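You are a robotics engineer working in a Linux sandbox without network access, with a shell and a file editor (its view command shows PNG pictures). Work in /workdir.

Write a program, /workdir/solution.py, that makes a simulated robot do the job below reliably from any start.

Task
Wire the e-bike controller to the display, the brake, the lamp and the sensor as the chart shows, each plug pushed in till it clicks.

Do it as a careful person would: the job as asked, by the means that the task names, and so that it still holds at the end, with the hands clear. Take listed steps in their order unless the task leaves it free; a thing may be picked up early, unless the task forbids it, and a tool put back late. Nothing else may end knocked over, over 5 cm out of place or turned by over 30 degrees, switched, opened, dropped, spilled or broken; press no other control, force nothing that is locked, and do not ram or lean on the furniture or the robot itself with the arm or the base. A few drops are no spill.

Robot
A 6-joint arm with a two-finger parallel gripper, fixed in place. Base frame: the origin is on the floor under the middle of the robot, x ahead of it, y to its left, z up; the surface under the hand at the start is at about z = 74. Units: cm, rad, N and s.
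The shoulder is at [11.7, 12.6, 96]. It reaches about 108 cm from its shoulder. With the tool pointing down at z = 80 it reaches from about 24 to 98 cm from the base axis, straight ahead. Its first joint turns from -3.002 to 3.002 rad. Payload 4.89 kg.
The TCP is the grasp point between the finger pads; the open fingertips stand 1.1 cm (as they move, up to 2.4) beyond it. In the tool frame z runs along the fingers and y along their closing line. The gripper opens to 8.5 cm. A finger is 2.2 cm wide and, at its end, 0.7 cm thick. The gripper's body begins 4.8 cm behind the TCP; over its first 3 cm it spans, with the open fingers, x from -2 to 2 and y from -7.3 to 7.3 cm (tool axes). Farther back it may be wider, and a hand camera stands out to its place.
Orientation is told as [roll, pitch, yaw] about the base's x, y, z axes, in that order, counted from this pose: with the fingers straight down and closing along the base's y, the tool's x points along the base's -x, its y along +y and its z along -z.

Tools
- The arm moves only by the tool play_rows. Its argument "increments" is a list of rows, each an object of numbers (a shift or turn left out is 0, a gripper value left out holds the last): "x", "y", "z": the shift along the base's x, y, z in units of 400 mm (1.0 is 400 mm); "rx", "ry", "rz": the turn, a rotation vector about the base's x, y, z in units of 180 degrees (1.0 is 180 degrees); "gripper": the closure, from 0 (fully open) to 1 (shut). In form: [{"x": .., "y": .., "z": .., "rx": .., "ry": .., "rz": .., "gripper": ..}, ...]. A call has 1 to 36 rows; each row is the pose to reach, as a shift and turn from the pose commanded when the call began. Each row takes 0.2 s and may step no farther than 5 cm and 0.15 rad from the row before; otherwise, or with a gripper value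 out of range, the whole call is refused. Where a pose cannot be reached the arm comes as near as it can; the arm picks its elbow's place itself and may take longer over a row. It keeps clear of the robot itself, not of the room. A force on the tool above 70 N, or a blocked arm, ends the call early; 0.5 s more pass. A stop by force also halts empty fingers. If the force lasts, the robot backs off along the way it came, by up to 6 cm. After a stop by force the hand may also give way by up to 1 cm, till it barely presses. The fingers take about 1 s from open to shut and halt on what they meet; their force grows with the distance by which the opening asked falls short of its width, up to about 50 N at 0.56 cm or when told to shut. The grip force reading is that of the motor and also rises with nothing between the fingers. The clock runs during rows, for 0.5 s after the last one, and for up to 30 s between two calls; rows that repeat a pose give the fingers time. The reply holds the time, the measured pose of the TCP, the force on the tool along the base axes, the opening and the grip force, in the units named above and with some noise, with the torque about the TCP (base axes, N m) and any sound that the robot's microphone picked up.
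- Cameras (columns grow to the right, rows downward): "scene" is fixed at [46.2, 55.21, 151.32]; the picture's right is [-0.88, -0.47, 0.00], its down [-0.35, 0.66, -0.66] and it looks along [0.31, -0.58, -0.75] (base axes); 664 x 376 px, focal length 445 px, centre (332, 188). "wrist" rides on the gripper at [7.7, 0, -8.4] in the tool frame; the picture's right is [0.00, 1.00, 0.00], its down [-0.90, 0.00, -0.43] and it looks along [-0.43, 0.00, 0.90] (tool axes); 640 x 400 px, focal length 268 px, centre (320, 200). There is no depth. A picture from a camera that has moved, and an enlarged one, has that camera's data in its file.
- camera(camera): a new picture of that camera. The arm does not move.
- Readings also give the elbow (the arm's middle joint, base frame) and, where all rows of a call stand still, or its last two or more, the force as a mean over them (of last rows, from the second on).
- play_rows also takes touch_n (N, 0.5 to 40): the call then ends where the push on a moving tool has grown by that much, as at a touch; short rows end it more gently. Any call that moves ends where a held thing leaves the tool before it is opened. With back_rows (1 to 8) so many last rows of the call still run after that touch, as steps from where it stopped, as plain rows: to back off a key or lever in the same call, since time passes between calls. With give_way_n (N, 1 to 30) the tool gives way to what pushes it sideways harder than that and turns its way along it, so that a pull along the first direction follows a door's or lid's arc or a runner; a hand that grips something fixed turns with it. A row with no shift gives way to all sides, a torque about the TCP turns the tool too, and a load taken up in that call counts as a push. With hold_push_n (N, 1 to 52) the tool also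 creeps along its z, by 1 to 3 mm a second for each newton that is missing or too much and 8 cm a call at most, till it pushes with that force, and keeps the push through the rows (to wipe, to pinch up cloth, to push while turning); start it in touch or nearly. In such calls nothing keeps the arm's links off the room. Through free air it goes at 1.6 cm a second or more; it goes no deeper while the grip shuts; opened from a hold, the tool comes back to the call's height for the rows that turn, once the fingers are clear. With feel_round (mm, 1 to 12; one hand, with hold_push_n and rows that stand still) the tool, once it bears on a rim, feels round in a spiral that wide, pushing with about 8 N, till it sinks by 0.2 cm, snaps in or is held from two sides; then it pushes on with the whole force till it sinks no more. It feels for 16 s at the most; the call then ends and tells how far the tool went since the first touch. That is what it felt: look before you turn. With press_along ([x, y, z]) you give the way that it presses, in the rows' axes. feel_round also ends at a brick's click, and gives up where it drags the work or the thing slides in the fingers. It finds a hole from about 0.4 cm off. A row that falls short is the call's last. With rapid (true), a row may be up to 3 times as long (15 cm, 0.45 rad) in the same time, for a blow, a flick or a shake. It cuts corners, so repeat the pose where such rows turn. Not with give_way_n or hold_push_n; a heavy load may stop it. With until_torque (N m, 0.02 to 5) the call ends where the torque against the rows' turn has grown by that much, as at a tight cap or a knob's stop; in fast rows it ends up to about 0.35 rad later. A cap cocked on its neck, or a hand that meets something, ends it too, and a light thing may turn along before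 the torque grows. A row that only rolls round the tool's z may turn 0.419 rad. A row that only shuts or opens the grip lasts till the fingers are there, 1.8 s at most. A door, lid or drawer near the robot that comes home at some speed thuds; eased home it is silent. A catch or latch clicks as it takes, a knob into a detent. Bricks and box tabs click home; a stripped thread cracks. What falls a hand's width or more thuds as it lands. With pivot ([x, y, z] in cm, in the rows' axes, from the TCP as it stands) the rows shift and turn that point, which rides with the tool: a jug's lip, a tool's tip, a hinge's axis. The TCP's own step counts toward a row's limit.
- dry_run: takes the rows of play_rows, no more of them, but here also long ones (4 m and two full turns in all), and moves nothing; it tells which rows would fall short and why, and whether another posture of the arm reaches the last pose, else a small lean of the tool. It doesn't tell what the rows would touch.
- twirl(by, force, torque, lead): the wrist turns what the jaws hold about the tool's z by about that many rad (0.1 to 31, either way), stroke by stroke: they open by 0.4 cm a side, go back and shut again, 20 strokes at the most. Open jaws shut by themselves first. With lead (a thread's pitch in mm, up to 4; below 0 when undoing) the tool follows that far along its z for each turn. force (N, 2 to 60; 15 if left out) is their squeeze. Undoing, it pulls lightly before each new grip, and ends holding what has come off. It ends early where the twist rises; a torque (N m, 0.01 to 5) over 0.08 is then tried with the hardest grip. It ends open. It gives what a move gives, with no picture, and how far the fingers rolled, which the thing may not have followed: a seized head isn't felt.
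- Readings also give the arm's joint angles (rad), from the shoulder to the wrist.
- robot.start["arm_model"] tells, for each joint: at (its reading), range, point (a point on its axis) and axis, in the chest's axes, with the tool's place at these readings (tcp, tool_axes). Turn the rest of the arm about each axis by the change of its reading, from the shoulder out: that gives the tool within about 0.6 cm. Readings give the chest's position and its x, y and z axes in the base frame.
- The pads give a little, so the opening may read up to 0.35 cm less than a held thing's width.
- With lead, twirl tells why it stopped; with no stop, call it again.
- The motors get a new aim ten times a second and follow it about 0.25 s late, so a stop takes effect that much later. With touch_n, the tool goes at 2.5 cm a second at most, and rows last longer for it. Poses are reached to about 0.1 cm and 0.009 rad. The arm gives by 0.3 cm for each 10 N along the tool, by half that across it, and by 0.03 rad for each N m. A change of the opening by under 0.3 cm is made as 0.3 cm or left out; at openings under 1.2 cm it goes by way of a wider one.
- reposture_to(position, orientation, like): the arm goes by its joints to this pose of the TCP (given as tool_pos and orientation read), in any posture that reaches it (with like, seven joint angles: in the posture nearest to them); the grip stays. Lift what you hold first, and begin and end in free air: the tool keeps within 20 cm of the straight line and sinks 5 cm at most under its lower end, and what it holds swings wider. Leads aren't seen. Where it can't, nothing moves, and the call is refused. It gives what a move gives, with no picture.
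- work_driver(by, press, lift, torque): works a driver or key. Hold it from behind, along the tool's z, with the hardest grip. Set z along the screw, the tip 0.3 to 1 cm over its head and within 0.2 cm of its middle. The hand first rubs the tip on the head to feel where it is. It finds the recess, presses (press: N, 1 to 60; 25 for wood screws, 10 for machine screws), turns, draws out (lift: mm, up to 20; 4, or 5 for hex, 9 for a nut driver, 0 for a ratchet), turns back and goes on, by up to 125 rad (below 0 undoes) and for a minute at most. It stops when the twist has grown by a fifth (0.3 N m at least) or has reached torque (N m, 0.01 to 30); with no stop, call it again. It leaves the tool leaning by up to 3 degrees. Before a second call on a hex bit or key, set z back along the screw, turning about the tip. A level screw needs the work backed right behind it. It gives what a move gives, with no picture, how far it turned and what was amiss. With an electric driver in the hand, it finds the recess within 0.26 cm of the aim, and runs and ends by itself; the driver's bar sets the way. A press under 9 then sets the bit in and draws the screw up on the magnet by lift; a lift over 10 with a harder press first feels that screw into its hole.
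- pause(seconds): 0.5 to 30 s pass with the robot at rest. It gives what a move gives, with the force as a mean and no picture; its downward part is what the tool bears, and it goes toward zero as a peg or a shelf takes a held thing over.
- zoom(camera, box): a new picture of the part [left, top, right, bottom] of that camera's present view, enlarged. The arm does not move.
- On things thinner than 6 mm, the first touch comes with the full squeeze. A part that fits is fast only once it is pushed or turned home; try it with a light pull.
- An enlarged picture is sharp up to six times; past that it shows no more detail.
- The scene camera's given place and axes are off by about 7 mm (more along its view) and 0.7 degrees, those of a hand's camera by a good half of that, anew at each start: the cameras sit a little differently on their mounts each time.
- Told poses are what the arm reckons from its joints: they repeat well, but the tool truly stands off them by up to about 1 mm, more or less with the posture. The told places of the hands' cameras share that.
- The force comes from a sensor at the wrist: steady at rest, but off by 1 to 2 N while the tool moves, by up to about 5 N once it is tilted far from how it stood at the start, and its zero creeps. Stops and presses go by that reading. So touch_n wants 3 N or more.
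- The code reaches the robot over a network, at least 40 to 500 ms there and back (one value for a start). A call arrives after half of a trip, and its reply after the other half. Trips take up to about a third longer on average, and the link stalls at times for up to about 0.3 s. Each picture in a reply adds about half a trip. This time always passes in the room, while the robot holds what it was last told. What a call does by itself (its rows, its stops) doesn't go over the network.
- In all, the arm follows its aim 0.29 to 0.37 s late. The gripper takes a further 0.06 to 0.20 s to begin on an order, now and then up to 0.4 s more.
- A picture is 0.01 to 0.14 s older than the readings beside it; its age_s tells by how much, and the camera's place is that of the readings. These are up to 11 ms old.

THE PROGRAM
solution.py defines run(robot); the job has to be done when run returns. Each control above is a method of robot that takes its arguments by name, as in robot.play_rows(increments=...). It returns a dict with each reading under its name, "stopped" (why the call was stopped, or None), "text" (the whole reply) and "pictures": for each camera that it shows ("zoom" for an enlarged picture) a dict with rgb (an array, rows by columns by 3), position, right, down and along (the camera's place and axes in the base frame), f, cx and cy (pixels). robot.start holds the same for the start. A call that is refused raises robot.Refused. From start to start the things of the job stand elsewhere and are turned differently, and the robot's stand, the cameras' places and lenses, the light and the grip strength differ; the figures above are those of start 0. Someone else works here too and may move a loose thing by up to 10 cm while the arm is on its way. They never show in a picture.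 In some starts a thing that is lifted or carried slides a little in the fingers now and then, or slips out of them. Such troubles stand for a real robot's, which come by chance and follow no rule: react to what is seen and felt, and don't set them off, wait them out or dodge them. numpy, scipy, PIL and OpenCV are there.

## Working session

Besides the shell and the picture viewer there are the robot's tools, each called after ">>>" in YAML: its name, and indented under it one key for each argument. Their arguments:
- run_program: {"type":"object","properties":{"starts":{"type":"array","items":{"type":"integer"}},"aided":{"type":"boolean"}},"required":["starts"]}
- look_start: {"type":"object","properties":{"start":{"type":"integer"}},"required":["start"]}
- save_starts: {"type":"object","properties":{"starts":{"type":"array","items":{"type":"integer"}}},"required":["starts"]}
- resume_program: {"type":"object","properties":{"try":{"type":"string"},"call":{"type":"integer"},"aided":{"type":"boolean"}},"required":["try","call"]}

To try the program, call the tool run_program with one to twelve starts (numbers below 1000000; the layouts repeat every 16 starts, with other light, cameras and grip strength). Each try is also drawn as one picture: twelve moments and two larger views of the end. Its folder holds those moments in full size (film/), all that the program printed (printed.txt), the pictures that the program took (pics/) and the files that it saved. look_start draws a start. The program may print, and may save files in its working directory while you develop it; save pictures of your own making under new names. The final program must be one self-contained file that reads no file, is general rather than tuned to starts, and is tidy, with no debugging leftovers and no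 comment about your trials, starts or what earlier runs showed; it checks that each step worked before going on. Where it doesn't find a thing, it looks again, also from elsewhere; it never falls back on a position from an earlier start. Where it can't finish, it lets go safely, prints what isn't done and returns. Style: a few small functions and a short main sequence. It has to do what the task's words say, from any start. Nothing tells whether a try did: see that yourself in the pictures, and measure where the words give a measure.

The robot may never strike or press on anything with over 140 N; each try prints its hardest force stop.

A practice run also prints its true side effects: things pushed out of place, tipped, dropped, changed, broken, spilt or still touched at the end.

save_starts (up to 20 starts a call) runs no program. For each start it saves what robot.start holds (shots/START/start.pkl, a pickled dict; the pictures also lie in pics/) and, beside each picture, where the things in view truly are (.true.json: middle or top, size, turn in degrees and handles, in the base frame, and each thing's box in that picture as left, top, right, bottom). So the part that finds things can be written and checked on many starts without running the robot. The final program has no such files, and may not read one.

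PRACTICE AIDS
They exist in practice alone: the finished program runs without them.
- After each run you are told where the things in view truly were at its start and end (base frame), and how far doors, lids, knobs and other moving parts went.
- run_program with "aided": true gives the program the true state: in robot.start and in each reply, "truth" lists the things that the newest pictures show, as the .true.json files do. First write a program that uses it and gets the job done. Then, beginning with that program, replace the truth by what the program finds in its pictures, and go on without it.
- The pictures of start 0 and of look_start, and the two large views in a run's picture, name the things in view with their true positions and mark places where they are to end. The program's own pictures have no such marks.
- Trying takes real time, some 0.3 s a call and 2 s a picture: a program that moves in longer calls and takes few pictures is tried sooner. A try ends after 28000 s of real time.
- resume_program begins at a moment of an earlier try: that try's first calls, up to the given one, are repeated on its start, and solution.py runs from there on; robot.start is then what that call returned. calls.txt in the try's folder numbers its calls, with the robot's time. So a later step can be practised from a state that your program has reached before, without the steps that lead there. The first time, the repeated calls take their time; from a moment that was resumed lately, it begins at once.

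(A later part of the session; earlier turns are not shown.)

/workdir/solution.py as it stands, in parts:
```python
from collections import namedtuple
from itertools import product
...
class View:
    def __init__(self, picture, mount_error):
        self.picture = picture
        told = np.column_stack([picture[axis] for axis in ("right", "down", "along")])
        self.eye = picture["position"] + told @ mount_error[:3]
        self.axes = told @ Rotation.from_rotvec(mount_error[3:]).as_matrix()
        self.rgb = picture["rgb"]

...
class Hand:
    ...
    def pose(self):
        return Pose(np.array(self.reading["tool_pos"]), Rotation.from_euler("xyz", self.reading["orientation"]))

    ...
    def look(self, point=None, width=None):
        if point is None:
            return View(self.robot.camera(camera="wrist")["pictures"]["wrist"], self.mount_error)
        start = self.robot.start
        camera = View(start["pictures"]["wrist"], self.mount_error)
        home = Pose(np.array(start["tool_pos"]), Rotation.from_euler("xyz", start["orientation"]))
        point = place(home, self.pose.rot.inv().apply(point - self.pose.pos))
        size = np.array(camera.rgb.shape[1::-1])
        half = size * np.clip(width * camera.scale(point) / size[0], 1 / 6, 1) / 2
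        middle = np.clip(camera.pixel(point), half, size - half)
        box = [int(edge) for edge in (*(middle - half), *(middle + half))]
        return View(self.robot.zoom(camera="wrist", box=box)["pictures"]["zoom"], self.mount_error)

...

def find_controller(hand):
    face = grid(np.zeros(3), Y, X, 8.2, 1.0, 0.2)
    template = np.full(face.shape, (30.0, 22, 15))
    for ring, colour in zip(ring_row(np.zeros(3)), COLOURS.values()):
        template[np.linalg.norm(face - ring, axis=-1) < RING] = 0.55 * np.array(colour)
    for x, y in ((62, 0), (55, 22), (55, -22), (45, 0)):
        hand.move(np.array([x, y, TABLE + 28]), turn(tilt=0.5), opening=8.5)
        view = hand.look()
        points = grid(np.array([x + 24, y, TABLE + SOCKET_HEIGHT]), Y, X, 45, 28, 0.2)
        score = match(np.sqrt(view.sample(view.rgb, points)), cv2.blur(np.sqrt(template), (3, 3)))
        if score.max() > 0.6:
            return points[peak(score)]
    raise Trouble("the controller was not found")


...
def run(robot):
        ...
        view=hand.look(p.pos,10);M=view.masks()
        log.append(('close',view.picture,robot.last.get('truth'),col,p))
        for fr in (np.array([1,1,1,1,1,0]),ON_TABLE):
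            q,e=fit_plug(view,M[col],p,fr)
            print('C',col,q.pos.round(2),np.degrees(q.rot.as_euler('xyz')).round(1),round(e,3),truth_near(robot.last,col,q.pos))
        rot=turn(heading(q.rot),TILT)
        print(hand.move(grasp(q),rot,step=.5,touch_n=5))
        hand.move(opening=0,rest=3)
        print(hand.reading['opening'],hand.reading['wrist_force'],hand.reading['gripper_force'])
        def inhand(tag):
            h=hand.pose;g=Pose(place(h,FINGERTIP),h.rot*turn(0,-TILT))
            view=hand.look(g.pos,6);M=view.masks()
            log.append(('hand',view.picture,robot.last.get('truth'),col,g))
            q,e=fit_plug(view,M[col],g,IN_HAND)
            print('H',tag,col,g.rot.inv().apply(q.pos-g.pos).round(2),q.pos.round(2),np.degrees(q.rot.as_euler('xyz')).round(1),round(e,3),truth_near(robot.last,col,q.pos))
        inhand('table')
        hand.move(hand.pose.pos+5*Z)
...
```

```bash
cd /workdir; cat > core.py <<'E'
from collections import namedtuple
from itertools import product

import cv2
import numpy as np
from scipy.optimize import least_squares
from scipy.spatial.transform import Rotation

X, Y, Z = np.eye(3)
TABLE = 74.0
SOCKET_HEIGHT, SOCKET_PITCH, RING, HOLE = 2.8, 4.5, 0.95, 0.36
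RADIUS, HALF_LENGTH, PIN = 0.65, 1.4, 1.0
COLOURS = {"red": (170, 20, 20), "green": (25, 110, 25), "yellow": (220, 160, 15), "blue": (20, 45, 140)}
TILT = 0.45
FINGERTIP = np.array([0, 0, -2.38])

Pose = namedtuple("Pose", "pos rot")
Grasp = namedtuple("Grasp", "cost tip rot opening square")
Job = namedtuple("Job", "socket plug view")


class Trouble(Exception):
    pass


def turn(yaw=0.0, tilt=0.0, roll=0.0):
    return Rotation.from_euler("xyz", [roll, -tilt, yaw])


def heading(rot):
    return rot.as_euler("xyz")[2]


def place(pose, points):
    return pose.pos + np.asarray(points) @ pose.rot.as_matrix().T


def grid(middle, across, down, half_width, half_height, step):
    u, v = (np.arange(-round(h / step), round(h / step) + 1) * step for h in (half_width, half_height))
    return middle + u[None, :, None] * across + v[:, None, None] * down


def match(image, template):
    rows, columns = (size // 2 for size in template.shape[:2])
    score = cv2.matchTemplate(image, template.astype(np.float32), cv2.TM_CCOEFF_NORMED)
    return np.pad(score, ((rows, rows), (columns, columns)))


def peak(score):
    return np.unravel_index(score.argmax(), score.shape)


def disc(diameter):
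    return cv2.getStructuringElement(cv2.MORPH_ELLIPSE, (int(diameter) | 1,) * 2)


class View:
    def __init__(self, picture, mount_error):
        self.picture, self.rgb = picture, picture["rgb"]
        told = np.column_stack([picture[axis] for axis in ("right", "down", "along")])
        self.eye = picture["position"] + told @ mount_error[:3]
        self.axes = told @ Rotation.from_rotvec(mount_error[3:]).as_matrix()

    def pixel(self, points):
        local = (points - self.eye) @ self.axes
        return local[..., :2] / local[..., 2:] * self.picture["f"] + (self.picture["cx"], self.picture["cy"])

    def scale(self, point):
        return self.picture["f"] / ((point - self.eye) @ self.axes[:, 2])

    def sample(self, image, points):
        uv = np.atleast_2d((self.pixel(points) - 0.5).astype(np.float32).T).T
        return cv2.remap(np.asarray(image, np.float32), uv[..., 0], uv[..., 1], cv2.INTER_LINEAR)

    def silhouette(self, points):
        mask = np.zeros(self.rgb.shape[:2], np.uint8)
        return cv2.fillConvexPoly(mask, cv2.convexHull(self.pixel(points).astype(np.int32)), 1)

    @cached_property
    def masks(self):
        r, g, b = cv2.split(cv2.GaussianBlur(self.rgb.astype(np.float32), (0, 0), 1.0))
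        masks = {"red": r > 2.4 * g + 5, "green": g > 1.25 * np.maximum(r, b) + 3,
                 "yellow": (g > 3.0 * b + 10) & (g > 0.5 * r) & (g < r), "blue": b > 1.3 * np.maximum(r, g) + 3}
        return {colour: mask.astype(np.uint8) for colour, mask in masks.items()}


class Hand:
    def __init__(self, robot):
        self.robot, self.reading, self.mount_error = robot, robot.start, np.zeros(6)

    @property
    def rot(self):
        return Rotation.from_euler("xyz", self.reading["orientation"])

    @property
    def tip(self):
        return self.reading["tool_pos"] + self.rot.apply(FINGERTIP)

    def change(self, tip, rot):
        shift = tip - rot.apply(FINGERTIP) - self.reading["tool_pos"]
        return np.r_[shift / 40, (rot * self.rot.inv()).as_rotvec() / np.pi]

    def reaches(self, tip, rot):
        reply = self.robot.dry_run(increments=[dict(zip(AXES, self.change(tip, rot)))])
        note("dry", reply["text"][:300].replace("\n", "|"), [k for k in reply])  # DEV
        return "short" not in reply["text"] or "no row" in reply["text"].lower()

    def move(self, tip, rot=None, opening=None, step=4.0, rest=1, **options):
        change = self.change(tip, self.rot if rot is None else rot)
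        count = int(max(40 * np.linalg.norm(change[:3]) / step, np.pi * np.linalg.norm(change[3:]) / 0.12)) + 1
        grip = {} if opening is None else {"gripper": 1 - opening / 8.5}
        rows = [dict(zip(AXES, min(row / count, 1) * change), **grip) for row in range(1, count + rest + 1)]
        for first in range(0, len(rows), 36):
            pass
        self.reading = self.robot.play_rows(increments=rows, **options)
        return not self.reading["stopped"]

    def grip(self, opening):
        self.move(self.tip, opening=opening, rest=2)

    def look(self, point, width):
        start = self.robot.start
        camera = View(start["pictures"]["wrist"], self.mount_error)
        home = Pose(np.array(start["tool_pos"]), Rotation.from_euler("xyz", start["orientation"]))
        point = place(home, self.rot.inv().apply(point - self.reading["tool_pos"]))
        size = np.array(camera.rgb.shape[1::-1])
        half = size * np.clip(width * camera.scale(point) / size[0], 1 / 6, 1) / 2
        middle = np.clip(camera.pixel(point), half, size - half)
        box = [int(edge) for edge in (*(middle - half), *(middle + half))]
        return View(self.robot.zoom(camera="wrist", box=box)["pictures"]["zoom"], self.mount_error)

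    def look_from(self, point, rot, distance, width):
        self.move(point + distance * rot.apply(Z), rot)
        return self.look(point, width)


AXES = ("x", "y", "z", "rx", "ry", "rz")


def ring_row(middle):
    return middle + np.outer([1.5, 0.5, -0.5, -1.5], SOCKET_PITCH * Y)


def find_controller(hand):
    face = grid(np.zeros(3), Y, X, 8.2, 1.0, 0.2)
    template = np.full(face.shape, (30.0, 22, 15))
    for ring, colour in zip(ring_row(np.zeros(3)), COLOURS.values()):
        template[np.linalg.norm(face - ring, axis=-1) < RING] = 0.55 * np.array(colour)
    for x, y in ((63, 0), (56, 22), (56, -22), (46, 0)):
        hand.move(np.array([x, y, TABLE + 26]), turn(tilt=0.5), opening=8.5)
        points = grid(np.array([x + 24, y, TABLE + SOCKET_HEIGHT]), Y, X, 45, 28, 0.2)
        view = hand.look(points.mean(axis=(0, 1)), 200)
        score = match(np.sqrt(view.sample(view.rgb, points)), cv2.blur(np.sqrt(template), (3, 3)))
        note("controller", points[peak(score)], score.max())  # DEV
        if score.max() > 0.6:
            return points[peak(score)]
    raise Trouble("the controller was not found")


def find_ring(view, guess, across, upward, step=0.02):
    margin = RING + 0.25
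    points = grid(guess, Y, -Z, across + margin, upward + margin, step)
    patch = np.sqrt(view.sample(view.rgb, points))
    contrast = np.linalg.norm(patch - np.percentile(patch, 35, axis=(0, 1)), axis=-1).astype(np.float32)
    radius = np.linalg.norm(grid(np.zeros(3), Y, Z, margin, margin, step), axis=-1)
    score = match(contrast, np.clip(np.minimum(RING - radius, radius - HOLE) / 0.1 + 0.5, 0, 1))
    return points[peak(score)] if score.max() > 0.65 else None


def calibrate(hand, middle):
    sightings = []
    for rot, distance in ((turn(0, 0.5), 18), (turn(0.6, 0.5), 10), (turn(0, 0.1), 10), (turn(-0.6, 0.5), 10),
                          (turn(0, 0.7, 0.4), 10), (turn(0, 0.7, -0.4), 10), (turn(0, 0.45), 8)):
        view = hand.look_from(middle, rot, distance, 22)
        for index, guess in enumerate(ring_row(middle)):
            ring = find_ring(view, guess, 1.3, 1.0)
            if ring is not None:
                sightings.append((view.picture, index, view.pixel(ring)))

    def misfit(unknown):
        rings = ring_row(unknown[6:])
        return np.concatenate([(View(picture, unknown[:6]).pixel(rings[index]) - pixel) / picture["f"] * 1000
                               for picture, index, pixel in sightings])

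    fit = least_squares(misfit, np.r_[np.zeros(6), middle], loss="soft_l1", x_scale="jac")
    hand.mount_error = fit.x[:6]
    note("CAL", len(sightings), fit.x[:3], fit.x[3:6] * 1000, fit.x[6:], np.abs(fit.fun).mean(), np.abs(fit.fun).max())  # DEV
    return fit.x[6:]


def find_devices(hand, middle):
    found = []
    for offset in (31, 19, -19, -31):
        guess = middle + offset * Y
        view = hand.look_from(guess, turn(0, TILT), 12, 16)
        found.append(find_ring(view, guess, 5, 0.4, 0.04))
        note("device", found[-1] - middle)  # DEV
        found[-1][2] = middle[2]
    return found


BODY = np.array([(x, 0.67 * np.cos(a), 0.67 * np.sin(a))
                 for x in (0.08 - HALF_LENGTH, HALF_LENGTH) for a in np.arange(8) * np.pi / 4])
DIRECTIONS = np.array([(np.cos(a), np.sin(a)) for a in np.linspace(0, 2 * np.pi, 72, endpoint=False)]).T


def spot_plugs(view, colour, points, sockets):
    mask = view.masks[colour].copy()
    for socket in sockets:
        mask[view.silhouette(grid(socket, Y, Z, 1.1, 1.1, 1.1).reshape(-1, 3)) > 0] = 0
    plan = view.sample(mask, points) * (points[..., 0] < sockets[0][0] + 3)
    dark = (view.sample(view.rgb, points).max(axis=-1) < 50) * (1 - plan)
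    kernel = grid(np.zeros(3), Y, X, 3.6, 3.6, points[1, 0, 0] - points[0, 0, 0])

    def likeness(yaw):
        along, across, _ = np.moveaxis(kernel @ turn(yaw).as_matrix(), -1, 0)

        def share(image, back, front, inner, outer):
            zone = (back < along) & (along < front) & (inner <= abs(across)) & (abs(across) < outer)
            return cv2.filter2D(image, -1, zone / zone.sum())

        body = share(plan, -1.2, 1.2, 0, 0.55)
        return (body > 0.65) * (body - share(plan, -1.3, 1.3, 0.9, 1.3) + 0.5 * share(dark, -2.3, -1.7, 0, 0.3)
                                + 0.5 * share(plan, -3.5, -2.7, 0, 0.3) - 0.5 * share(plan, 2.0, 3.0, 0, 0.5))

    yaws = np.radians(np.arange(-180, 180, 7.5))
    scores = np.array([likeness(yaw) for yaw in yaws])
    plugs = []
    while scores.max() > 0.95:
        index, *at = peak(scores)
        plugs.append(Pose(points[tuple(at)], turn(yaws[index])))
        note("  spot", colour, plugs[-1].pos, np.degrees(yaws[index]), scores.max(), truth(colour, plugs[-1].pos))  # DEV
        scores[:, np.linalg.norm(points - plugs[-1].pos, axis=-1) < 1.8] = 0
    return plugs


def refine(view, colour, plug):
    mask, scale = view.masks[colour], view.scale(plug.pos)
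    _, labels = cv2.connectedComponents(cv2.morphologyEx(mask, cv2.MORPH_OPEN, disc(0.65 * scale)))
    touched = labels[view.silhouette(place(plug, 0.7 * BODY)) > 0]
    blob = cv2.dilate(np.isin(labels, touched[touched > 0]).astype(np.uint8), disc(0.4 * scale)) & mask
    if not blob.any():
        return None
    ends = view.pixel(place(plug, [-X, X]))
    directions = DIRECTIONS[:, (ends[1] - ends[0]) @ DIRECTIONS > -0.35 * np.linalg.norm(ends[1] - ends[0])]
    seen = ((cv2.findNonZero(blob)[:, 0] + 0.5) @ directions).max(axis=0)

    def moved(change):
        return Pose(plug.pos + [*change[:2], 0], plug.rot * turn(change[2]))

    def misfit(change):
        return ((view.pixel(place(moved(change), BODY)) @ directions).max(axis=0) - seen) / scale

    fit = least_squares(misfit, np.zeros(3), loss="soft_l1", f_scale=0.03)
    note("  refine", moved(fit.x).pos, np.degrees(heading(moved(fit.x).rot)), np.abs(fit.fun).mean(), truth(colour, plug.pos))  # DEV
    return moved(fit.x) if np.abs(fit.fun).mean() < 0.2 else None


def is_seated(view, colour, socket):
    body = grid(socket + [-1.9, 0, 0.3], Y, X, 0.3, 0.6, 0.1)
    boot = grid(socket + [-3.35, 0, 0.3], Y, X, 0.1, 0.1, 0.1)
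    shares = [view.sample(view.masks[colour], points).mean() for points in (body, boot)]
    note("  seated?", colour, socket[1], shares)  # DEV
    return shares[0] > 0.6 and shares[1] < 0.4


def survey(hand, middle, sockets, clicked, attempt):
    jobs, views = [], {}
    back, outward, width = ((0, 0, 56), (5, 8, 90), (-3, -9, 90))[attempt % 3]
    floor = middle[2] - SOCKET_HEIGHT
    for side in sorted((-1, 1), key=lambda side: -side * (hand.tip[1] - middle[1])):
        colours = [colour for colour, pair in sockets.items() if (pair[1][1] - middle[1]) * side > 0]
        if all((colour, end) in clicked for colour in colours for end in (0, 1)) and len(clicked) < 8:
            continue
        centre = np.array([middle[0] - 13, middle[1] + 16 * side, floor + RADIUS])
        hand.move(centre + [-back, outward * side, 23], turn(), opening=8.5)
        view = hand.look(centre, width)
        for colour in colours:
            pair = sockets[colour]
            clicked -= {(colour, end) for end in (0, 1) if not is_seated(view, colour, pair[end])}
            plugs = spot_plugs(view, colour, grid(centre, Y, X, 38, 18, 0.15), pair)
            plugs = [plug for plug in plugs if not any(
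                np.linalg.norm(view.pixel(plug.pos) - view.pixel(pair[end] - HALF_LENGTH * X)) < 1.2 * view.scale(plug.pos)
                for end in (0, 1) if (colour, end) in clicked)]
            ends = [end for end in (0, 1) if (colour, end) not in clicked]
            plugs = sorted(plugs[:len(ends)], key=lambda plug: side * plug.pos[1])
            if len(plugs) == 1:
                ends = [min(ends, key=lambda end: abs(pair[end][1] - plugs[0].pos[1]))]
            jobs += [Job((colour, end), plug, view) for end, plug in zip(ends, plugs)]
    return jobs


def hand_corners(opening):
    finger = opening / 2 + 0.8
    sections = [(-1.1, 1.1, finger, 0), (-1.1, 1.1, finger + 0.6, 1.5), (-2, 2, finger + 1.6, 4.5), (-2, 2, 6.6, 7),
                (-10.5, -5, 2.5, 8)]
    return np.array([(x, side * y, z) for back, front, y, z in sections for x in (back, front) for side in (-1, 1)])


def grasps(view, plug, middle):
    floor = middle[2] - SOCKET_HEIGHT
    own = cv2.dilate(view.silhouette(place(plug, BODY)), disc(0.4 * view.scale(plug.pos)))
    clutter = (np.max(list(view.masks.values()), axis=0) & (1 - own)).astype(np.float32)
    options = []
    for back, skew, (tilt, flip) in product((0, -0.5, 0.5, 1.0, 1.6), (0, -0.25, 0.25, -0.5, 0.5),
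                                            ((TILT, 0), (0, 0), (0, np.pi))):
        level = plug.rot * turn(skew + flip)
        rot, opening = level * turn(0, tilt), 2.3 + 3.4 * abs(skew)
        tip = place(plug, -back * X)
        tip[2] = floor + 0.13 + 1.1 * np.sin(tilt)
        corners = place(Pose(tip, rot), hand_corners(opening))
        if (corners[:, 0] > middle[0] + np.where(corners[:, 2] < floor + 7.3, -0.25, 1.0)).any():
            continue
        finger = grid((0.65 + opening / 4 + 0.15) * Y - 0.2 * X, Y, X, opening / 4 + 0.15, 1.4, 0.1)
        finger[..., 2] = floor + 0.4 - tip[2]
        overlap = sum(view.sample(clutter, place(Pose(tip, level), finger * (1, side, 1))).sum() for side in (-1, 1))
        square = back == 0 and tilt == TILT
        cost = 0.01 * overlap + 0.4 * (not square) + 0.2 * abs(back) + 0.5 * abs(skew) + 0.1 * flip + 0.1 * (tilt == 0)
        options.append(Grasp(cost, tip, rot, opening, square))
    return sorted(options, key=lambda grasp: grasp.cost)


def first_reachable(hand, options):
    return next((grasp for grasp in options[:25] if hand.reaches(grasp.tip, grasp.rot)), None)


def covers(socket, plugs):
    return any(socket[0] - plug.pos[0] < 12 and abs(socket[1] - plug.pos[1]) < 2.6 for plug in plugs)


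def pick_up(hand, job, options, middle):
    colour = job.socket[0]
    grasp = first_reachable(hand, options)
    if grasp is None:
        return None
    hand.move(grasp.tip + 12 * Z, grasp.rot, opening=grasp.opening)
    hand.move(grasp.tip + 7 * Z, grasp.rot)
    view = hand.look(job.plug.pos, 11)
    plug = refine(view, colour, job.plug)
    grasp = plug and first_reachable(hand, grasps(view, plug, middle))
    if grasp is None:
        return None
    note("  grasp", grasp.cost, plug.rot.inv().apply(grasp.tip - plug.pos), (plug.rot.inv() * grasp.rot).as_euler("xyz"), grasp.opening)  # DEV
    hand.move(grasp.tip + 4 * Z, grasp.rot, opening=grasp.opening, rest=2)
    free = hand.move(grasp.tip, grasp.rot, step=0.4, touch_n=5)
    hand.grip(0)
    note("  closed", free, hand.tip - grasp.tip, hand.reading["opening"], hand.reading["gripper_force"], hand.reading["wrist_force"])  # DEV
    if hand.reading["opening"] < 0.3:
        return None
    held = hand.rot.inv().apply(place(plug, np.zeros(3)) - hand.tip) * (1, 0, 1)
    return grasp._replace(square=grasp.square and abs(hand.reading["opening"] - 1.28) < 0.12), held


MARKS = np.array([(-2.38, 0, 0.2), (-1.35, 0, 0.45), (1.42, 0, 0.65)])


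def marks_in_hand(hand, colour, held):
    plug = Pose(hand.tip + hand.rot.apply(held), hand.rot * turn(0, -TILT))
    view = hand.look(plug.pos, 7)
    strip = place(plug, grid(0.5 * Z, Y, X, 0.15, 4.5, 0.02))
    edges = np.diff((view.sample(view.masks[colour], strip).mean(axis=1) > 0.5).astype(int))
    note("  marks", colour, [(round(i * 0.02 - 4.5, 2), int(edges[i])) for i in np.flatnonzero(edges)], "at", plug.pos, np.degrees(plug.rot.as_euler("xyz")), truth(colour, plug.pos), hand.reading["opening"])  # DEV


def carry(hand, tip, rot, middle):
    height = middle[2] + 2.8
    here = hand.tip
    hand.move(np.array([min(here[0], middle[0] - 4), here[1], height]), step=2)
    hand.move(np.array([*tip[:2], height]), rot, step=2.5)
    return hand.move(tip, rot, step=1, touch_n=8) and hand.reading["opening"] > 0.3


def plug_in(hand, colour, socket, held, middle):
    rot = turn(0, TILT)
    seat = socket - HALF_LENGTH * X - rot.apply(held)
    marks_in_hand(hand, colour, held)
    carry(hand, seat - 4.8 * X + 0.05 * Z, rot, middle)
    marks_in_hand(hand, colour, held)
    if hand.reading["opening"] < 1:
        return False
    for aside, rise, nod in ((0, 0.05, 0), (0, 0.2, 0), (0, -0.12, 0), (0, 0.05, 0.06), (0, 0.05, -0.06)):
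        hand.move(seat + [-1.7, aside, rise - 2.4 * nod], turn(0, TILT + nod), step=1)
        hand.move(hand.tip + 2.9 * X, step=0.15, touch_n=30)
        note("  push", (aside, rise, nod), hand.reading.get("heard"), hand.tip - seat, (hand.reading["stopped"] or "")[:25], hand.reading["opening"])  # DEV
        if "snap" in hand.reading.get("heard", ""):
            return True
    hand.move(seat - 3 * X, rot, step=1)
    return False


def free_spot(job, socket, middle):
    points = grid(socket + [-10.5, 0, RADIUS - SOCKET_HEIGHT], Y, X, 12, 9, 0.25)
    others = np.max([mask for colour, mask in job.view.masks.items() if colour != job.socket[0]], axis=0)
    offset = points - socket
    cost = 30 * cv2.blur(job.view.sample(others, points), (19, 31)) + 0.05 * abs(offset[..., 1]) + 0.02 * abs(offset[..., 0] + 9)
    cost += 0.5 * (np.linalg.norm(points - job.plug.pos, axis=-1) < 2)
    cost[(abs(offset[..., 0] + 10.5) > 4) | (abs(offset[..., 1]) > 8)] = np.inf
    return points[peak(-cost)]


def lay_down(hand, grasp, spot, middle):
    carry(hand, np.array([*spot[:2], grasp.tip[2] + 0.05]), turn(-heading(grasp.rot)) * grasp.rot, middle)


def let_go(hand):
    if hand.reading["opening"] < 2:
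        hand.grip(2.4)
    hand.move(hand.tip + 3 * hand.rot.apply(Z), step=1.5)
    hand.move(np.array([*hand.tip[:2], max(hand.tip[2], TABLE + 16)]))


def wire(hand, middle, sockets, clicked):
    tried, idle = Counter(), 0
    for _ in range(30):
        jobs = survey(hand, middle, sockets, clicked, idle)
        if len(clicked) == 8:
            return
        if not jobs:
            idle += 1
            continue
        idle = 0
        options = {job.socket: grasps(job.view, job.plug, middle) for job in jobs}
        blocked = {job.socket: covers(sockets[job.socket[0]][job.socket[1]], [o.plug for o in jobs if o is not job]) for job in jobs}
        def burden(job):
            colour, end = job.socket
            return (min([g.cost for g in options[job.socket]], default=9) + 1.0 * blocked[job.socket] + 0.3 * tried[job.socket]
                    + 0.005 * abs(sockets[colour][1][1] - middle[1]) + 0.02 * end)
        note("JOBS", [(j.socket, round(burden(j), 2), blocked[j.socket]) for j in jobs])  # DEV
        job = min(jobs, key=burden)
        colour, end = job.socket
        tried[job.socket] += 1
        note("DO", job.socket, hand.reading["clock"])  # DEV
        taken = pick_up(hand, job, options[job.socket], middle)
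        if taken:
            grasp, held = taken
            ready = grasp.square and (not blocked[job.socket] or tried[job.socket] > 1)
            if ready and plug_in(hand, colour, sockets[colour][end], held, middle):
                clicked.add(job.socket)
            else:
                note("  LAY")  # DEV
                lay_down(hand, grasp, free_spot(job, sockets[colour][end], middle), middle)
        let_go(hand)


def run(robot):
    robot = Spy(robot)  # DEV
    hand = Hand(robot)
    middle = calibrate(hand, find_controller(hand))
    display, brake, lamp, sensor = find_devices(hand, middle)
    sockets = dict(zip(COLOURS, zip(ring_row(middle), (brake, display, sensor, lamp))))
    clicked = set()
    hand.move(hand.tip + [-5, 0, 8])
    wire(hand, middle, sockets, clicked)
    print(len(clicked), "plugs clicked")
E
sed -i 's/^from collections import namedtuple/from collections import Counter, namedtuple\nfrom functools import cached_property/' core.py
cat > devtail.py <<'E'


# ---- development hooks ----
_LOG = []
_SPY = []
def _fmt(x):
    if isinstance(x, np.ndarray): return '[' + ' '.join('%.2f' % v for v in x.ravel()) + ']'
    if isinstance(x, (float, np.floating)): return '%.2f' % x
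    if isinstance(x, (list, tuple)): return '(' + ' '.join(_fmt(v) for v in x) + ')'
    return str(x)
def note(*a):
    with open('log.txt', 'a') as f: f.write(('%3d ' % _SPY[0].n if _SPY else '') + ' '.join(_fmt(x) for x in a) + '\n')
def truth(c, pos):
    T = [t for t in (_SPY[0].last.get('truth', []) if _SPY else []) if t['name'] == c + ' plug']
    if not T: return ''
    t = min(T, key=lambda t: np.linalg.norm(np.array(t['centre']) - pos))
    return 'TRUE', np.array(t['centre']) - pos, int((t['yaw'] + 270) % 360 - 180), t['tilt']
class Spy:
    def __init__(s, r): s.r = r; s.start = r.start; s.Refused = r.Refused; s.last = r.start; s.n = 0; _SPY.append(s)
    def __getattr__(s, n):
        f = getattr(s.r, n)
        def g(**k):
            s.n += 1
            x = f(**k)
            if x.get('truth'): s.last = x
            if n == 'play_rows' and (x.get('heard') or x.get('stopped')) and k.get('touch_n', 0) < 20:
                note('    EVENT', x.get('heard'), (x.get('stopped') or '')[:110], x['tool_pos'], x['wrist_force'])
            return x
        return g
E
cat core.py devtail.py > solution.py
```

```text
(no output)
```

>>> run_program:
  starts: [0]
  aided: true

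```text
start 0: the program ran to its end; ended at 367 s after 203 calls; force stops 0; side effects: none; picture: runs/007_start0/film.png
truly, at the start (base frame, cm): green lead middle [66.6, 20.5, 74.3]; green plug middle [73.6, 3.4, 74.6], turned -100.0 degrees; green plug middle [78.8, 34.3, 74.6], turned -100.0 degrees; red lead middle [71.4, 19.9, 74.3]; red plug middle [75.8, 8.5, 74.6], turned -103.0 degrees; red plug middle [80.3, 28.3, 74.6], turned -103.0 degrees; blue lead middle [74.1, -17.0, 74.3]; blue plug middle [75.3, -4.8, 74.6], turned -62.0 degrees; blue plug middle [85.0, -22.7, 74.6], turned -61.0 degrees; yellow lead middle [67.0, -13.9, 74.3]; yellow plug middle [81.8, -2.9, 74.6], turned -111.0 degrees; yellow plug middle [70.4, -32.0, 74.6], turned -111.0 degrees
truly, at the end (base frame, cm): green lead middle [74.7, 18.9, 75.1]; green plug middle [85.0, 4.3, 76.8], turned -90.0 degrees; green plug middle [85.0, 33.5, 76.8], turned -91.0 degrees; red lead middle [76.7, 14.8, 75.4]; red plug middle [85.0, 8.7, 76.8], turned -89.0 degrees; red plug middle [85.0, 21.0, 76.8], turned -90.0 degrees; blue lead middle [76.7, -10.8, 75.4]; blue plug middle [85.0, -4.7, 76.8], turned -91.0 degrees; blue plug middle [85.0, -17.0, 76.8], turned -90.0 degrees; yellow lead middle [74.7, -14.8, 75.1]; yellow plug middle [85.0, -0.2, 76.8], turned -90.0 degrees; yellow plug middle [85.0, -29.5, 76.8], turned -90.0 degrees; wiring chart middle [108.9, 8.8, 87.3], turned -90.0 degrees
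8 plugs clicked
```

```bash
cd /workdir
ls runs/007_start0; grep -v -e spot -e 'seated' runs/007_start0/log.txt | cut -c1-230 | head -60; grep -e 'seated' runs/007_start0/log.txt | tail -8; grep spot runs/007_start0/log.txt | head -8
```

```text
calls.txt
film
film.png
log.txt
pics
printed.txt
solution.py
  2 controller [86.60 2.00 76.80] 0.75
 16 CAL 28 [-0.14 -0.11 0.14] [0.55 3.33 -0.42] [86.43 2.00 76.71] 0.37 1.03
 18 device [0.00 31.52 0.04]
 20 device [0.00 18.96 0.04]
 22 device [0.00 -19.00 0.04]
 24 device [0.00 -31.48 0.04]
 29 JOBS (((yellow 0) 0.16 False) ((yellow 1) 0.18 False) ((blue 0) 1.10 True) ((blue 1) 0.72 False) ((red 0) 0.09 False) ((red 1) 0.11 False) ((green 0) 0.16 False) ((green 1) 0.18 False))
 29 DO (red 0) 40.60
 30 dry every row is in reach (stopped text every row is in reach truth pictures)
 33   refine [75.72 8.57 74.56] -13.03 0.02 (TRUE [-0.18 0.10 0.04] -13 90)
 34 dry every row is in reach (stopped text every row is in reach truth pictures)
 34   grasp 0.00 [0.00 0.00 -0.04] [0.00 -0.45 -0.00] 2.30
 37   closed True [-0.03 -0.00 -0.00] 1.27 49.70 (-0.40 0.20 0.80)
 38   marks red ((-4.30 1) (-2.90 -1) (-1.46 1) (1.64 -1)) at [75.72 8.57 74.56] [-0.36 -0.00 -13.07] (TRUE [0.08 -0.07 0.04] -13 90) 1.27
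 42   marks red ((-4.30 1) (-2.86 -1) (-1.46 1) (1.74 -1) (2.28 1) (3.54 -1)) at [80.27 8.82 76.78] [0.26 -0.11 0.12] (TRUE [0.13 -0.02 0.12] 0 90) 1.27
 44   push (0 0.05 0) snap [-0.10 0.03 -0.06] stopped in row 20: the fo 1.27
 51 JOBS (((red 1) 0.11 False) ((green 0) 0.16 False) ((green 1) 0.18 False) ((yellow 0) 0.16 False) ((yellow 1) 0.18 False) ((blue 0) 1.10 True) ((blue 1) 0.36 False))
 51 DO (red 1) 82.30
 52 dry every row is in reach (stopped text every row is in reach truth pictures)
 55   refine [80.32 28.56 74.56] 0.98 0.02 (TRUE [-0.23 0.10 0.14] 1 90)
 56 dry every row is in reach (stopped text every row is in reach truth pictures)
 56   grasp 0.00 [0.00 0.00 -0.04] [0.00 -0.45 0.00] 2.30
 59   closed True [-0.05 -0.03 0.04] 1.27 49.40 (0.00 0.30 0.80)
 60   marks red ((-4.22 1) (-2.88 -1) (-1.44 1) (1.68 -1)) at [80.32 28.53 74.56] [0.26 0.11 0.81] (TRUE [0.08 0.07 0.04] 1 90) 1.27
 64   marks red ((-4.28 1) (-2.94 -1) (-1.50 1) (1.68 -1)) at [80.25 20.91 76.73] [-0.10 -0.23 -0.22] (TRUE [0.05 -0.01 0.07] 0 90) 1.27
 66   push (0 0.05 0) snap [-0.04 0.05 -0.03] stopped in row 20: the fo 1.27
 73 JOBS (((green 0) 0.16 False) ((green 1) 0.18 False) ((yellow 0) 0.16 False) ((yellow 1) 0.18 False) ((blue 0) 1.10 True) ((blue 1) 0.36 False))
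 73 DO (yellow 0) 125.30
 74 dry every row is in reach (stopped text every row is in reach truth pictures)
 77   refine [81.75 -2.86 74.56] -21.82 0.02 (TRUE [-0.03 -0.00 0.04] -21 90)
 78 dry every row is in reach (stopped text every row is in reach truth pictures)
 78   grasp 0.00 [0.00 0.00 -0.04] [0.00 -0.45 -0.00] 2.30
 81   closed True [0.02 -0.01 0.05] 1.27 49.70 (-0.90 0.00 0.70)
 82   marks yellow ((-4.24 1) (-2.92 -1) (-1.14 1) (-1.08 -1) (0.34 1) (1.76 -1)) at [81.75 -2.87 74.56] [0.00 0.00 -21.89] (TRUE [0.05 -0.03 0.04] -22 90) 1.27
 86   marks yellow ((-4.28 1) (-2.96 -1) (-1.40 1) (-1.36 -1) (-1.18 1) (-1.10 -1) (0.34 1) (1.64 -1) (2.46 1) (3.66 -1)) at [80.25 -0.20 76.77] [0.26 -0.06 0.01] (TRUE [0.05 0.00 0.03] 0 90) 1.27
 88   push (0 0.05 0) snap [-0.05 -0.00 -0.03] stopped in row 20: the fo 1.27
 95 JOBS (((yellow 1) 0.18 False) ((blue 0) 0.10 False) ((blue 1) 0.36 False) ((green 0) 0.16 False) ((green 1) 0.18 False))
 95 DO (blue 0) 166.10
 96 dry every row is in reach (stopped text every row is in reach truth pictures)
 99   refine [75.15 -4.85 74.56] 28.44 0.03 (TRUE [-0.23 -0.25 0.04] 28 90)
100 dry every row is in reach (stopped text every row is in reach truth pictures)
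100   grasp 0.00 [0.00 0.00 -0.04] [0.00 -0.45 0.00] 2.30
103   closed True [-0.03 0.04 0.06] 1.27 49.30 (1.00 0.80 1.60)
104   marks blue ((-4.26 1) (-2.82 -1) (-1.00 1) (1.72 -1)) at [75.13 -4.81 74.56] [0.36 -0.06 28.48] (TRUE [0.07 0.01 0.04] 29 90) 1.27
108   marks blue ((-4.22 1) (-2.78 -1) (-1.04 1) (1.88 -1) (2.52 1) (3.70 -1)) at [80.18 -4.74 76.78] [-0.21 -0.00 -0.10] (TRUE [0.12 0.04 0.12] 0 90) 1.27
110   push (0 0.05 0) snap [-0.12 -0.01 -0.03] stopped in row 19: the fo 1.27
117 JOBS (((yellow 1) 0.18 False) ((blue 1) 0.24 False) ((green 0) 0.16 False) ((green 1) 0.18 False))
117 DO (green 0) 207.30
118 dry every row is in reach (stopped text every row is in reach truth pictures)
121   refine [73.47 3.40 74.56] -9.18 0.03 (TRUE [-0.13 -0.05 0.04] -10 90)
122 dry every row is in reach (stopped text every row is in reach truth pictures)
122   grasp 0.00 [0.00 0.00 -0.04] [0.00 -0.45 0.00] 2.30
125   closed True [-0.02 -0.01 -0.02] 1.27 50.00 (-0.10 0.50 1.20)
126   marks green ((-4.26 1) (-2.90 -1) (-1.14 1) (-0.90 -1) (-0.74 1) (-0.70 -1) (-0.64 1) (1.66 -1)) at [73.46 3.39 74.56] [-0.10 -0.11 -9.68] (TRUE [0.14 0.01 0.04] -10 90) 1.27
130   marks green ((-4.28 1) (-2.90 -1) (-1.44 1) (1.72 -1) (2.36 1) (3.54 -1)) at [80.28 4.24 76.80] [-0.26 0.29 -0.12] (TRUE [0.12 -0.04 0.10] 0 90) 1.27
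132   push (0 0.05 0) snap [-0.11 0.01 -0.02] stopped in row 19: the fo 1.27
139 JOBS (((green 1) 0.18 False) ((yellow 1) 0.18 False) ((blue 1) 0.24 False))
139 DO (yellow 1) 248.40
140 dry every row is in reach (stopped text every row is in reach truth pictures)
143   refine [70.29 -31.96 74.56] -21.65 0.02 (TRUE [-0.03 -0.00 0.04] -21 90)
201   seated? yellow -0.25 (1.00 0.00)
201   seated? yellow -29.48 (1.00 0.00)
201   seated? blue -4.75 (1.00 0.00)
201   seated? blue -17.00 (1.00 0.00)
203   seated? red 8.75 (1.00 0.00)
203   seated? red 20.96 (1.00 0.00)
203   seated? green 4.25 (1.00 0.00)
203   seated? green 33.52 (1.00 0.00)
 27   spot yellow [70.43 -32.00 74.56] -22.50 1.99 (TRUE [-0.03 -0.00 0.04] -21 90)
 27   spot yellow [81.83 -2.90 74.56] -22.50 1.92 (TRUE [-0.03 -0.00 0.04] -21 90)
 27   spot blue [75.38 -4.70 74.56] 30.00 1.82 (TRUE [-0.08 -0.10 0.04] 28 90)
 27   spot blue [85.13 -22.55 74.56] 30.00 1.81 (TRUE [-0.13 -0.15 0.04] 29 90)
 29   spot red [80.48 28.20 74.56] -15.00 1.94 (TRUE [-0.18 0.10 0.04] -13 90)
 29   spot red [75.98 8.40 74.56] -15.00 1.92 (TRUE [-0.18 0.10 0.04] -13 90)
 29   spot green [78.98 34.35 74.56] -7.50 1.93 (TRUE [-0.18 -0.05 0.04] -10 90)
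 29   spot green [73.73 3.45 74.56] -7.50 1.81 (TRUE [-0.13 -0.05 0.04] -10 90)
```

View /workdir/runs/007_start0/film.png

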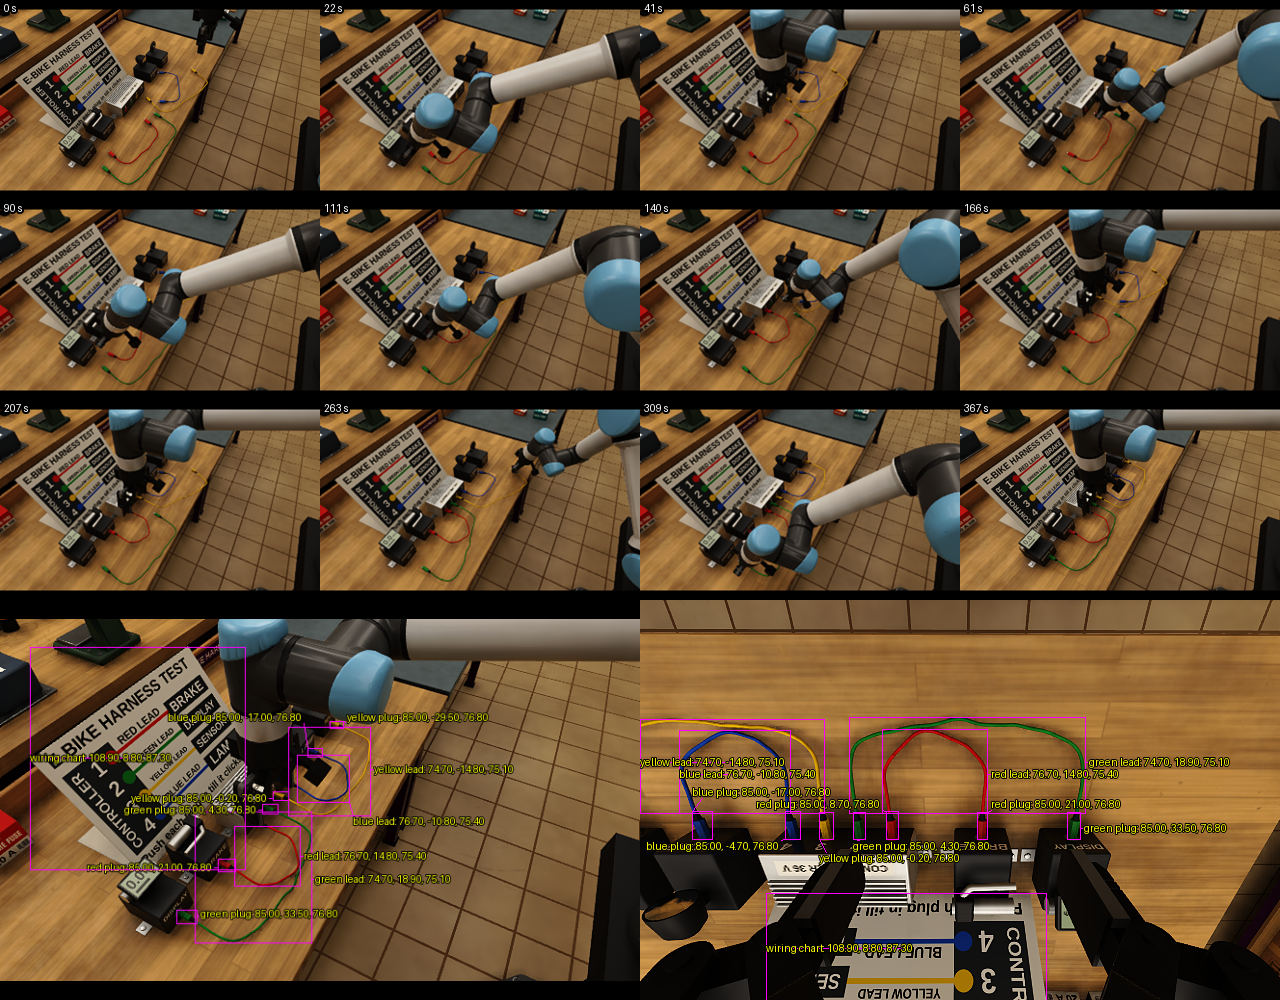

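```bash
cd /workdir; python - <<'E'
s=open('core.py').read()
s=s.replace('''        note("dry", reply["text"][:300].replace("\\n", "|"), [k for k in reply])  # DEV
        return "short" not in reply["text"] or "no row" in reply["text"].lower()
''','''        if "every row" not in reply["text"]: note("dry", reply["text"][:300].replace("\\n", "|"))  # DEV
        return "every row is in reach" in reply["text"]
''')
s=s.replace('''        for first in range(0, len(rows), 36):
            pass
''','')
open('core.py','w').write(s)
E
cat core.py devtail.py > solution.py
```

```text
(no output)
```

>>> run_program:
  starts: [2,5,7,10,12,15]
  aided: true

```text
start 2: the program ran to its end; ended at 781 s after 427 calls; force stops 0; side effects: none; picture: runs/008_start2/film.png
truly, at the start (base frame, cm): green lead middle [61.1, 12.1, 74.3]; green plug middle [73.2, -1.8, 74.6], turned -81.0 degrees; green plug middle [68.2, 29.1, 74.6], turned -81.0 degrees; red lead middle [69.8, 16.9, 74.3]; red plug middle [77.5, 7.4, 74.6], turned -85.0 degrees; red plug middle [75.7, 27.6, 74.6], turned -85.0 degrees; blue lead middle [68.1, -16.1, 74.3]; blue plug middle [79.1, -10.7, 74.6], turned -120.0 degrees; blue plug middle [68.9, -28.3, 74.6], turned -120.0 degrees; yellow lead middle [59.0, -21.5, 74.2]; yellow plug middle [69.4, -6.2, 74.6], turned -92.0 degrees; yellow plug middle [68.2, -37.4, 74.6], turned -92.0 degrees
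truly, at the end (base frame, cm): green lead middle [69.6, 13.8, 75.0]; green plug middle [80.0, -0.8, 76.8], turned -90.0 degrees; green plug middle [79.9, 28.5, 76.7], turned -90.0 degrees; red lead middle [71.7, 9.8, 75.4]; red plug middle [80.0, 3.7, 76.8], turned -89.0 degrees; red plug middle [80.0, 16.0, 76.8], turned -90.0 degrees; blue lead middle [71.7, -15.8, 75.4]; blue plug middle [80.0, -9.8, 76.8], turned -90.0 degrees; blue plug middle [80.0, -22.0, 76.8], turned -90.0 degrees; yellow lead middle [69.7, -19.8, 75.0]; yellow plug middle [80.0, -5.3, 76.8], turned -90.0 degrees; yellow plug middle [80.0, -34.5, 76.8], turned -90.0 degrees
8 plugs clicked

start 5: the program ran to its end; ended at 356 s after 201 calls; force stops 0; side effects: none; picture: runs/008_start5/film.png
truly, at the start (base frame, cm): green lead middle [64.8, 16.6, 72.1]; green plug middle [73.2, 0.7, 74.6], turned -95.0 degrees; green plug middle [74.9, 31.4, 74.7], turned -92.0 degrees; red lead middle [76.8, 22.0, 74.3]; red plug middle [80.8, 10.4, 74.6], turned -105.0 degrees; red plug middle [85.9, 30.1, 74.6], turned -105.0 degrees; blue lead middle [81.5, -6.8, 74.3]; blue plug middle [88.4, 3.3, 74.6], turned -90.0 degrees; blue plug middle [88.2, -17.0, 74.6], turned -90.0 degrees; yellow lead middle [70.7, -15.7, 74.3]; yellow plug middle [82.8, -1.8, 74.7], turned -99.0 degrees; yellow plug middle [77.9, -32.7, 74.6], turned -99.0 degrees
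truly, at the end (base frame, cm): green lead middle [79.7, 18.7, 75.2]; green plug middle [90.0, 4.2, 76.8], turned -90.0 degrees; green plug middle [90.0, 33.5, 76.8], turned -91.0 degrees; red lead middle [81.7, 14.8, 75.4]; red plug middle [90.0, 8.7, 76.8], turned -90.0 degrees; red plug middle [90.0, 21.0, 76.8], turned -91.0 degrees; blue lead middle [81.7, -10.7, 75.4]; blue plug middle [90.0, -4.7, 76.8], turned -91.0 degrees; blue plug middle [90.0, -17.0, 76.8], turned -90.0 degrees; yellow lead middle [79.7, -15.0, 75.1]; yellow plug middle [90.0, -0.3, 76.8], turned -90.0 degrees; yellow plug middle [90.0, -29.5, 76.8], turned -90.0 degrees
8 plugs clicked

start 7: the program ran to its end; ended at 400 s after 203 calls; force stops 0; side effects: none; picture: runs/008_start7/film.png
truly, at the start (base frame, cm): green lead middle [63.7, 20.0, 74.3]; green plug middle [68.4, 2.1, 74.6], turned -107.0 degrees; green plug middle [77.7, 32.0, 74.6], turned -107.0 degrees; red lead middle [69.9, 11.2, 74.3]; red plug middle [76.9, 1.2, 74.6], turned -89.0 degrees; red plug middle [76.5, 21.5, 74.6], turned -89.0 degrees; blue lead middle [67.8, -20.3, 74.3]; blue plug middle [75.0, -10.5, 74.6], turned -92.0 degrees; blue plug middle [74.2, -30.8, 74.6], turned -92.0 degrees; yellow lead middle [61.8, -24.0, 74.3]; yellow plug middle [68.7, -6.9, 74.6], turned -80.0 degrees; yellow plug middle [74.1, -37.7, 74.6], turned -80.0 degrees
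truly, at the end (base frame, cm): green lead middle [69.7, 13.8, 75.1]; green plug middle [80.0, -0.8, 76.8], turned -90.0 degrees; green plug middle [80.0, 28.5, 76.8], turned -90.0 degrees; red lead middle [71.7, 9.8, 75.4]; red plug middle [80.0, 3.7, 76.8], turned -89.0 degrees; red plug middle [80.0, 16.0, 76.8], turned -91.0 degrees; blue lead middle [71.7, -15.8, 75.4]; blue plug middle [80.0, -9.8, 76.8], turned -90.0 degrees; blue plug middle [80.0, -22.0, 76.8], turned -90.0 degrees; yellow lead middle [69.7, -19.8, 75.0]; yellow plug middle [80.0, -5.3, 76.8], turned -90.0 degrees; yellow plug middle [80.0, -34.5, 76.8], turned -90.0 degrees; wiring chart middle [103.4, -1.2, 87.3], turned -86.0 degrees
8 plugs clicked

start 10: the program ran to its end; ended at 401 s after 221 calls; force stops 0; side effects: none; picture: runs/008_start10/film.png
truly, at the start (base frame, cm): green lead middle [58.4, 24.5, 74.3]; green plug middle [63.8, 6.8, 74.7], turned -105.0 degrees; green plug middle [71.9, 37.1, 74.6], turned -105.0 degrees; red lead middle [62.4, 11.5, 74.3]; red plug middle [73.8, 5.5, 74.6], turned -58.0 degrees; red plug middle [63.0, 22.7, 74.6], turned -58.0 degrees; blue lead middle [57.4, -6.5, 74.4]; blue plug middle [64.5, 3.3, 74.6], turned -92.0 degrees; blue plug middle [64.0, -16.9, 74.6], turned -92.0 degrees; yellow lead middle [57.2, -17.6, 74.3]; yellow plug middle [70.9, -5.1, 74.6], turned -101.0 degrees; yellow plug middle [63.8, -34.8, 74.6], turned -105.0 degrees
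truly, at the end (base frame, cm): green lead middle [64.7, 18.9, 75.1]; green plug middle [75.0, 4.3, 76.8], turned -90.0 degrees; green plug middle [75.0, 33.5, 76.8], turned -90.0 degrees; red lead middle [67.0, 16.5, 75.5]; red plug middle [75.0, 8.7, 76.8], turned -90.0 degrees; red plug middle [75.0, 21.0, 76.8], turned -90.0 degrees; blue lead middle [66.7, -10.8, 75.6]; blue plug middle [75.0, -4.7, 76.9], turned -91.0 degrees; blue plug middle [75.0, -17.0, 76.8], turned -89.0 degrees; yellow lead middle [64.8, -14.7, 75.0]; yellow plug middle [75.0, -0.3, 76.7], turned -90.0 degrees; yellow plug middle [75.0, -29.5, 76.8], turned -90.0 degrees; wiring chart middle [98.4, -4.9, 87.3], turned -92.0 degrees
8 plugs clicked

start 12: the program ran to its end; ended at 554 s after 279 calls; force stops 0; side effects: none; picture: runs/008_start12/film.png
truly, at the start (base frame, cm): green lead middle [73.3, 1.3, 74.3]; green plug middle [86.6, -11.4, 74.6], turned -75.0 degrees; green plug middle [78.8, 18.9, 74.6], turned -75.0 degrees; red lead middle [78.3, 10.9, 74.3]; red plug middle [80.8, -1.1, 74.6], turned -112.0 degrees; red plug middle [88.4, 17.8, 74.6], turned -112.0 degrees; blue lead middle [80.0, -29.4, 74.3]; blue plug middle [91.0, -24.8, 74.6], turned -126.0 degrees; blue plug middle [80.3, -41.6, 74.7], turned -123.0 degrees; yellow lead middle [79.7, -35.8, 74.4]; yellow plug middle [88.0, -19.6, 74.6], turned -86.0 degrees; yellow plug middle [90.7, -50.8, 74.6], turned -87.0 degrees
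truly, at the end (base frame, cm): green lead middle [79.7, 3.8, 75.1]; green plug middle [90.0, -10.8, 76.8], turned -90.0 degrees; green plug middle [90.0, 18.5, 76.8], turned -91.0 degrees; red lead middle [81.7, -0.2, 75.5]; red plug middle [90.0, -6.3, 76.8], turned -90.0 degrees; red plug middle [90.0, 6.0, 76.8], turned -90.0 degrees; blue lead middle [83.7, -24.2, 74.9]; blue plug middle [90.8, -22.6, 74.6], turned -155.0 degrees; blue plug middle [90.0, -32.0, 76.8], turned -90.0 degrees; yellow lead middle [81.2, -30.0, 75.2]; yellow plug middle [90.0, -15.3, 76.8], turned -90.0 degrees; yellow plug middle [90.0, -44.5, 76.8], turned -90.0 degrees
7 plugs clicked

start 15: the program ran to its end; ended at 1416 s after 745 calls; force stops 0; side effects: none; picture: runs/008_start15/film.png
truly, at the start (base frame, cm): green lead middle [61.7, 25.8, 74.3]; green plug middle [72.2, 10.7, 74.6], turned -87.0 degrees; green plug middle [70.7, 41.9, 74.6], turned -87.0 degrees; red lead middle [65.7, 30.3, 74.3]; red plug middle [69.3, 18.6, 74.6], turned -107.0 degrees; red plug middle [75.2, 38.0, 74.6], turned -107.0 degrees; blue lead middle [61.0, -8.6, 74.3]; blue plug middle [68.0, 1.4, 74.7], turned -91.0 degrees; blue plug middle [67.6, -18.9, 74.6], turned -91.0 degrees; yellow lead middle [69.2, -13.1, 74.3]; yellow plug middle [79.1, -0.3, 74.6], turned -105.0 degrees; yellow plug middle [70.8, -30.4, 74.6], turned -105.0 degrees
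truly, at the end (base frame, cm): green lead middle [69.7, 23.8, 75.2]; green plug middle [80.0, 9.2, 76.8], turned -90.0 degrees; green plug middle [80.0, 38.5, 76.7], turned -90.0 degrees; red lead middle [71.7, 19.8, 75.4]; red plug middle [80.0, 13.7, 76.8], turned -90.0 degrees; red plug middle [80.0, 26.0, 76.8], turned -91.0 degrees; blue lead middle [71.7, -5.8, 75.4]; blue plug middle [80.0, 0.3, 76.8], turned -90.0 degrees; blue plug middle [80.0, -12.0, 76.8], turned -90.0 degrees; yellow lead middle [73.7, -9.1, 75.1]; yellow plug middle [80.0, 4.7, 76.8], turned -90.0 degrees; yellow plug middle [80.0, -24.5, 76.8], turned -90.0 degrees
8 plugs clicked
```

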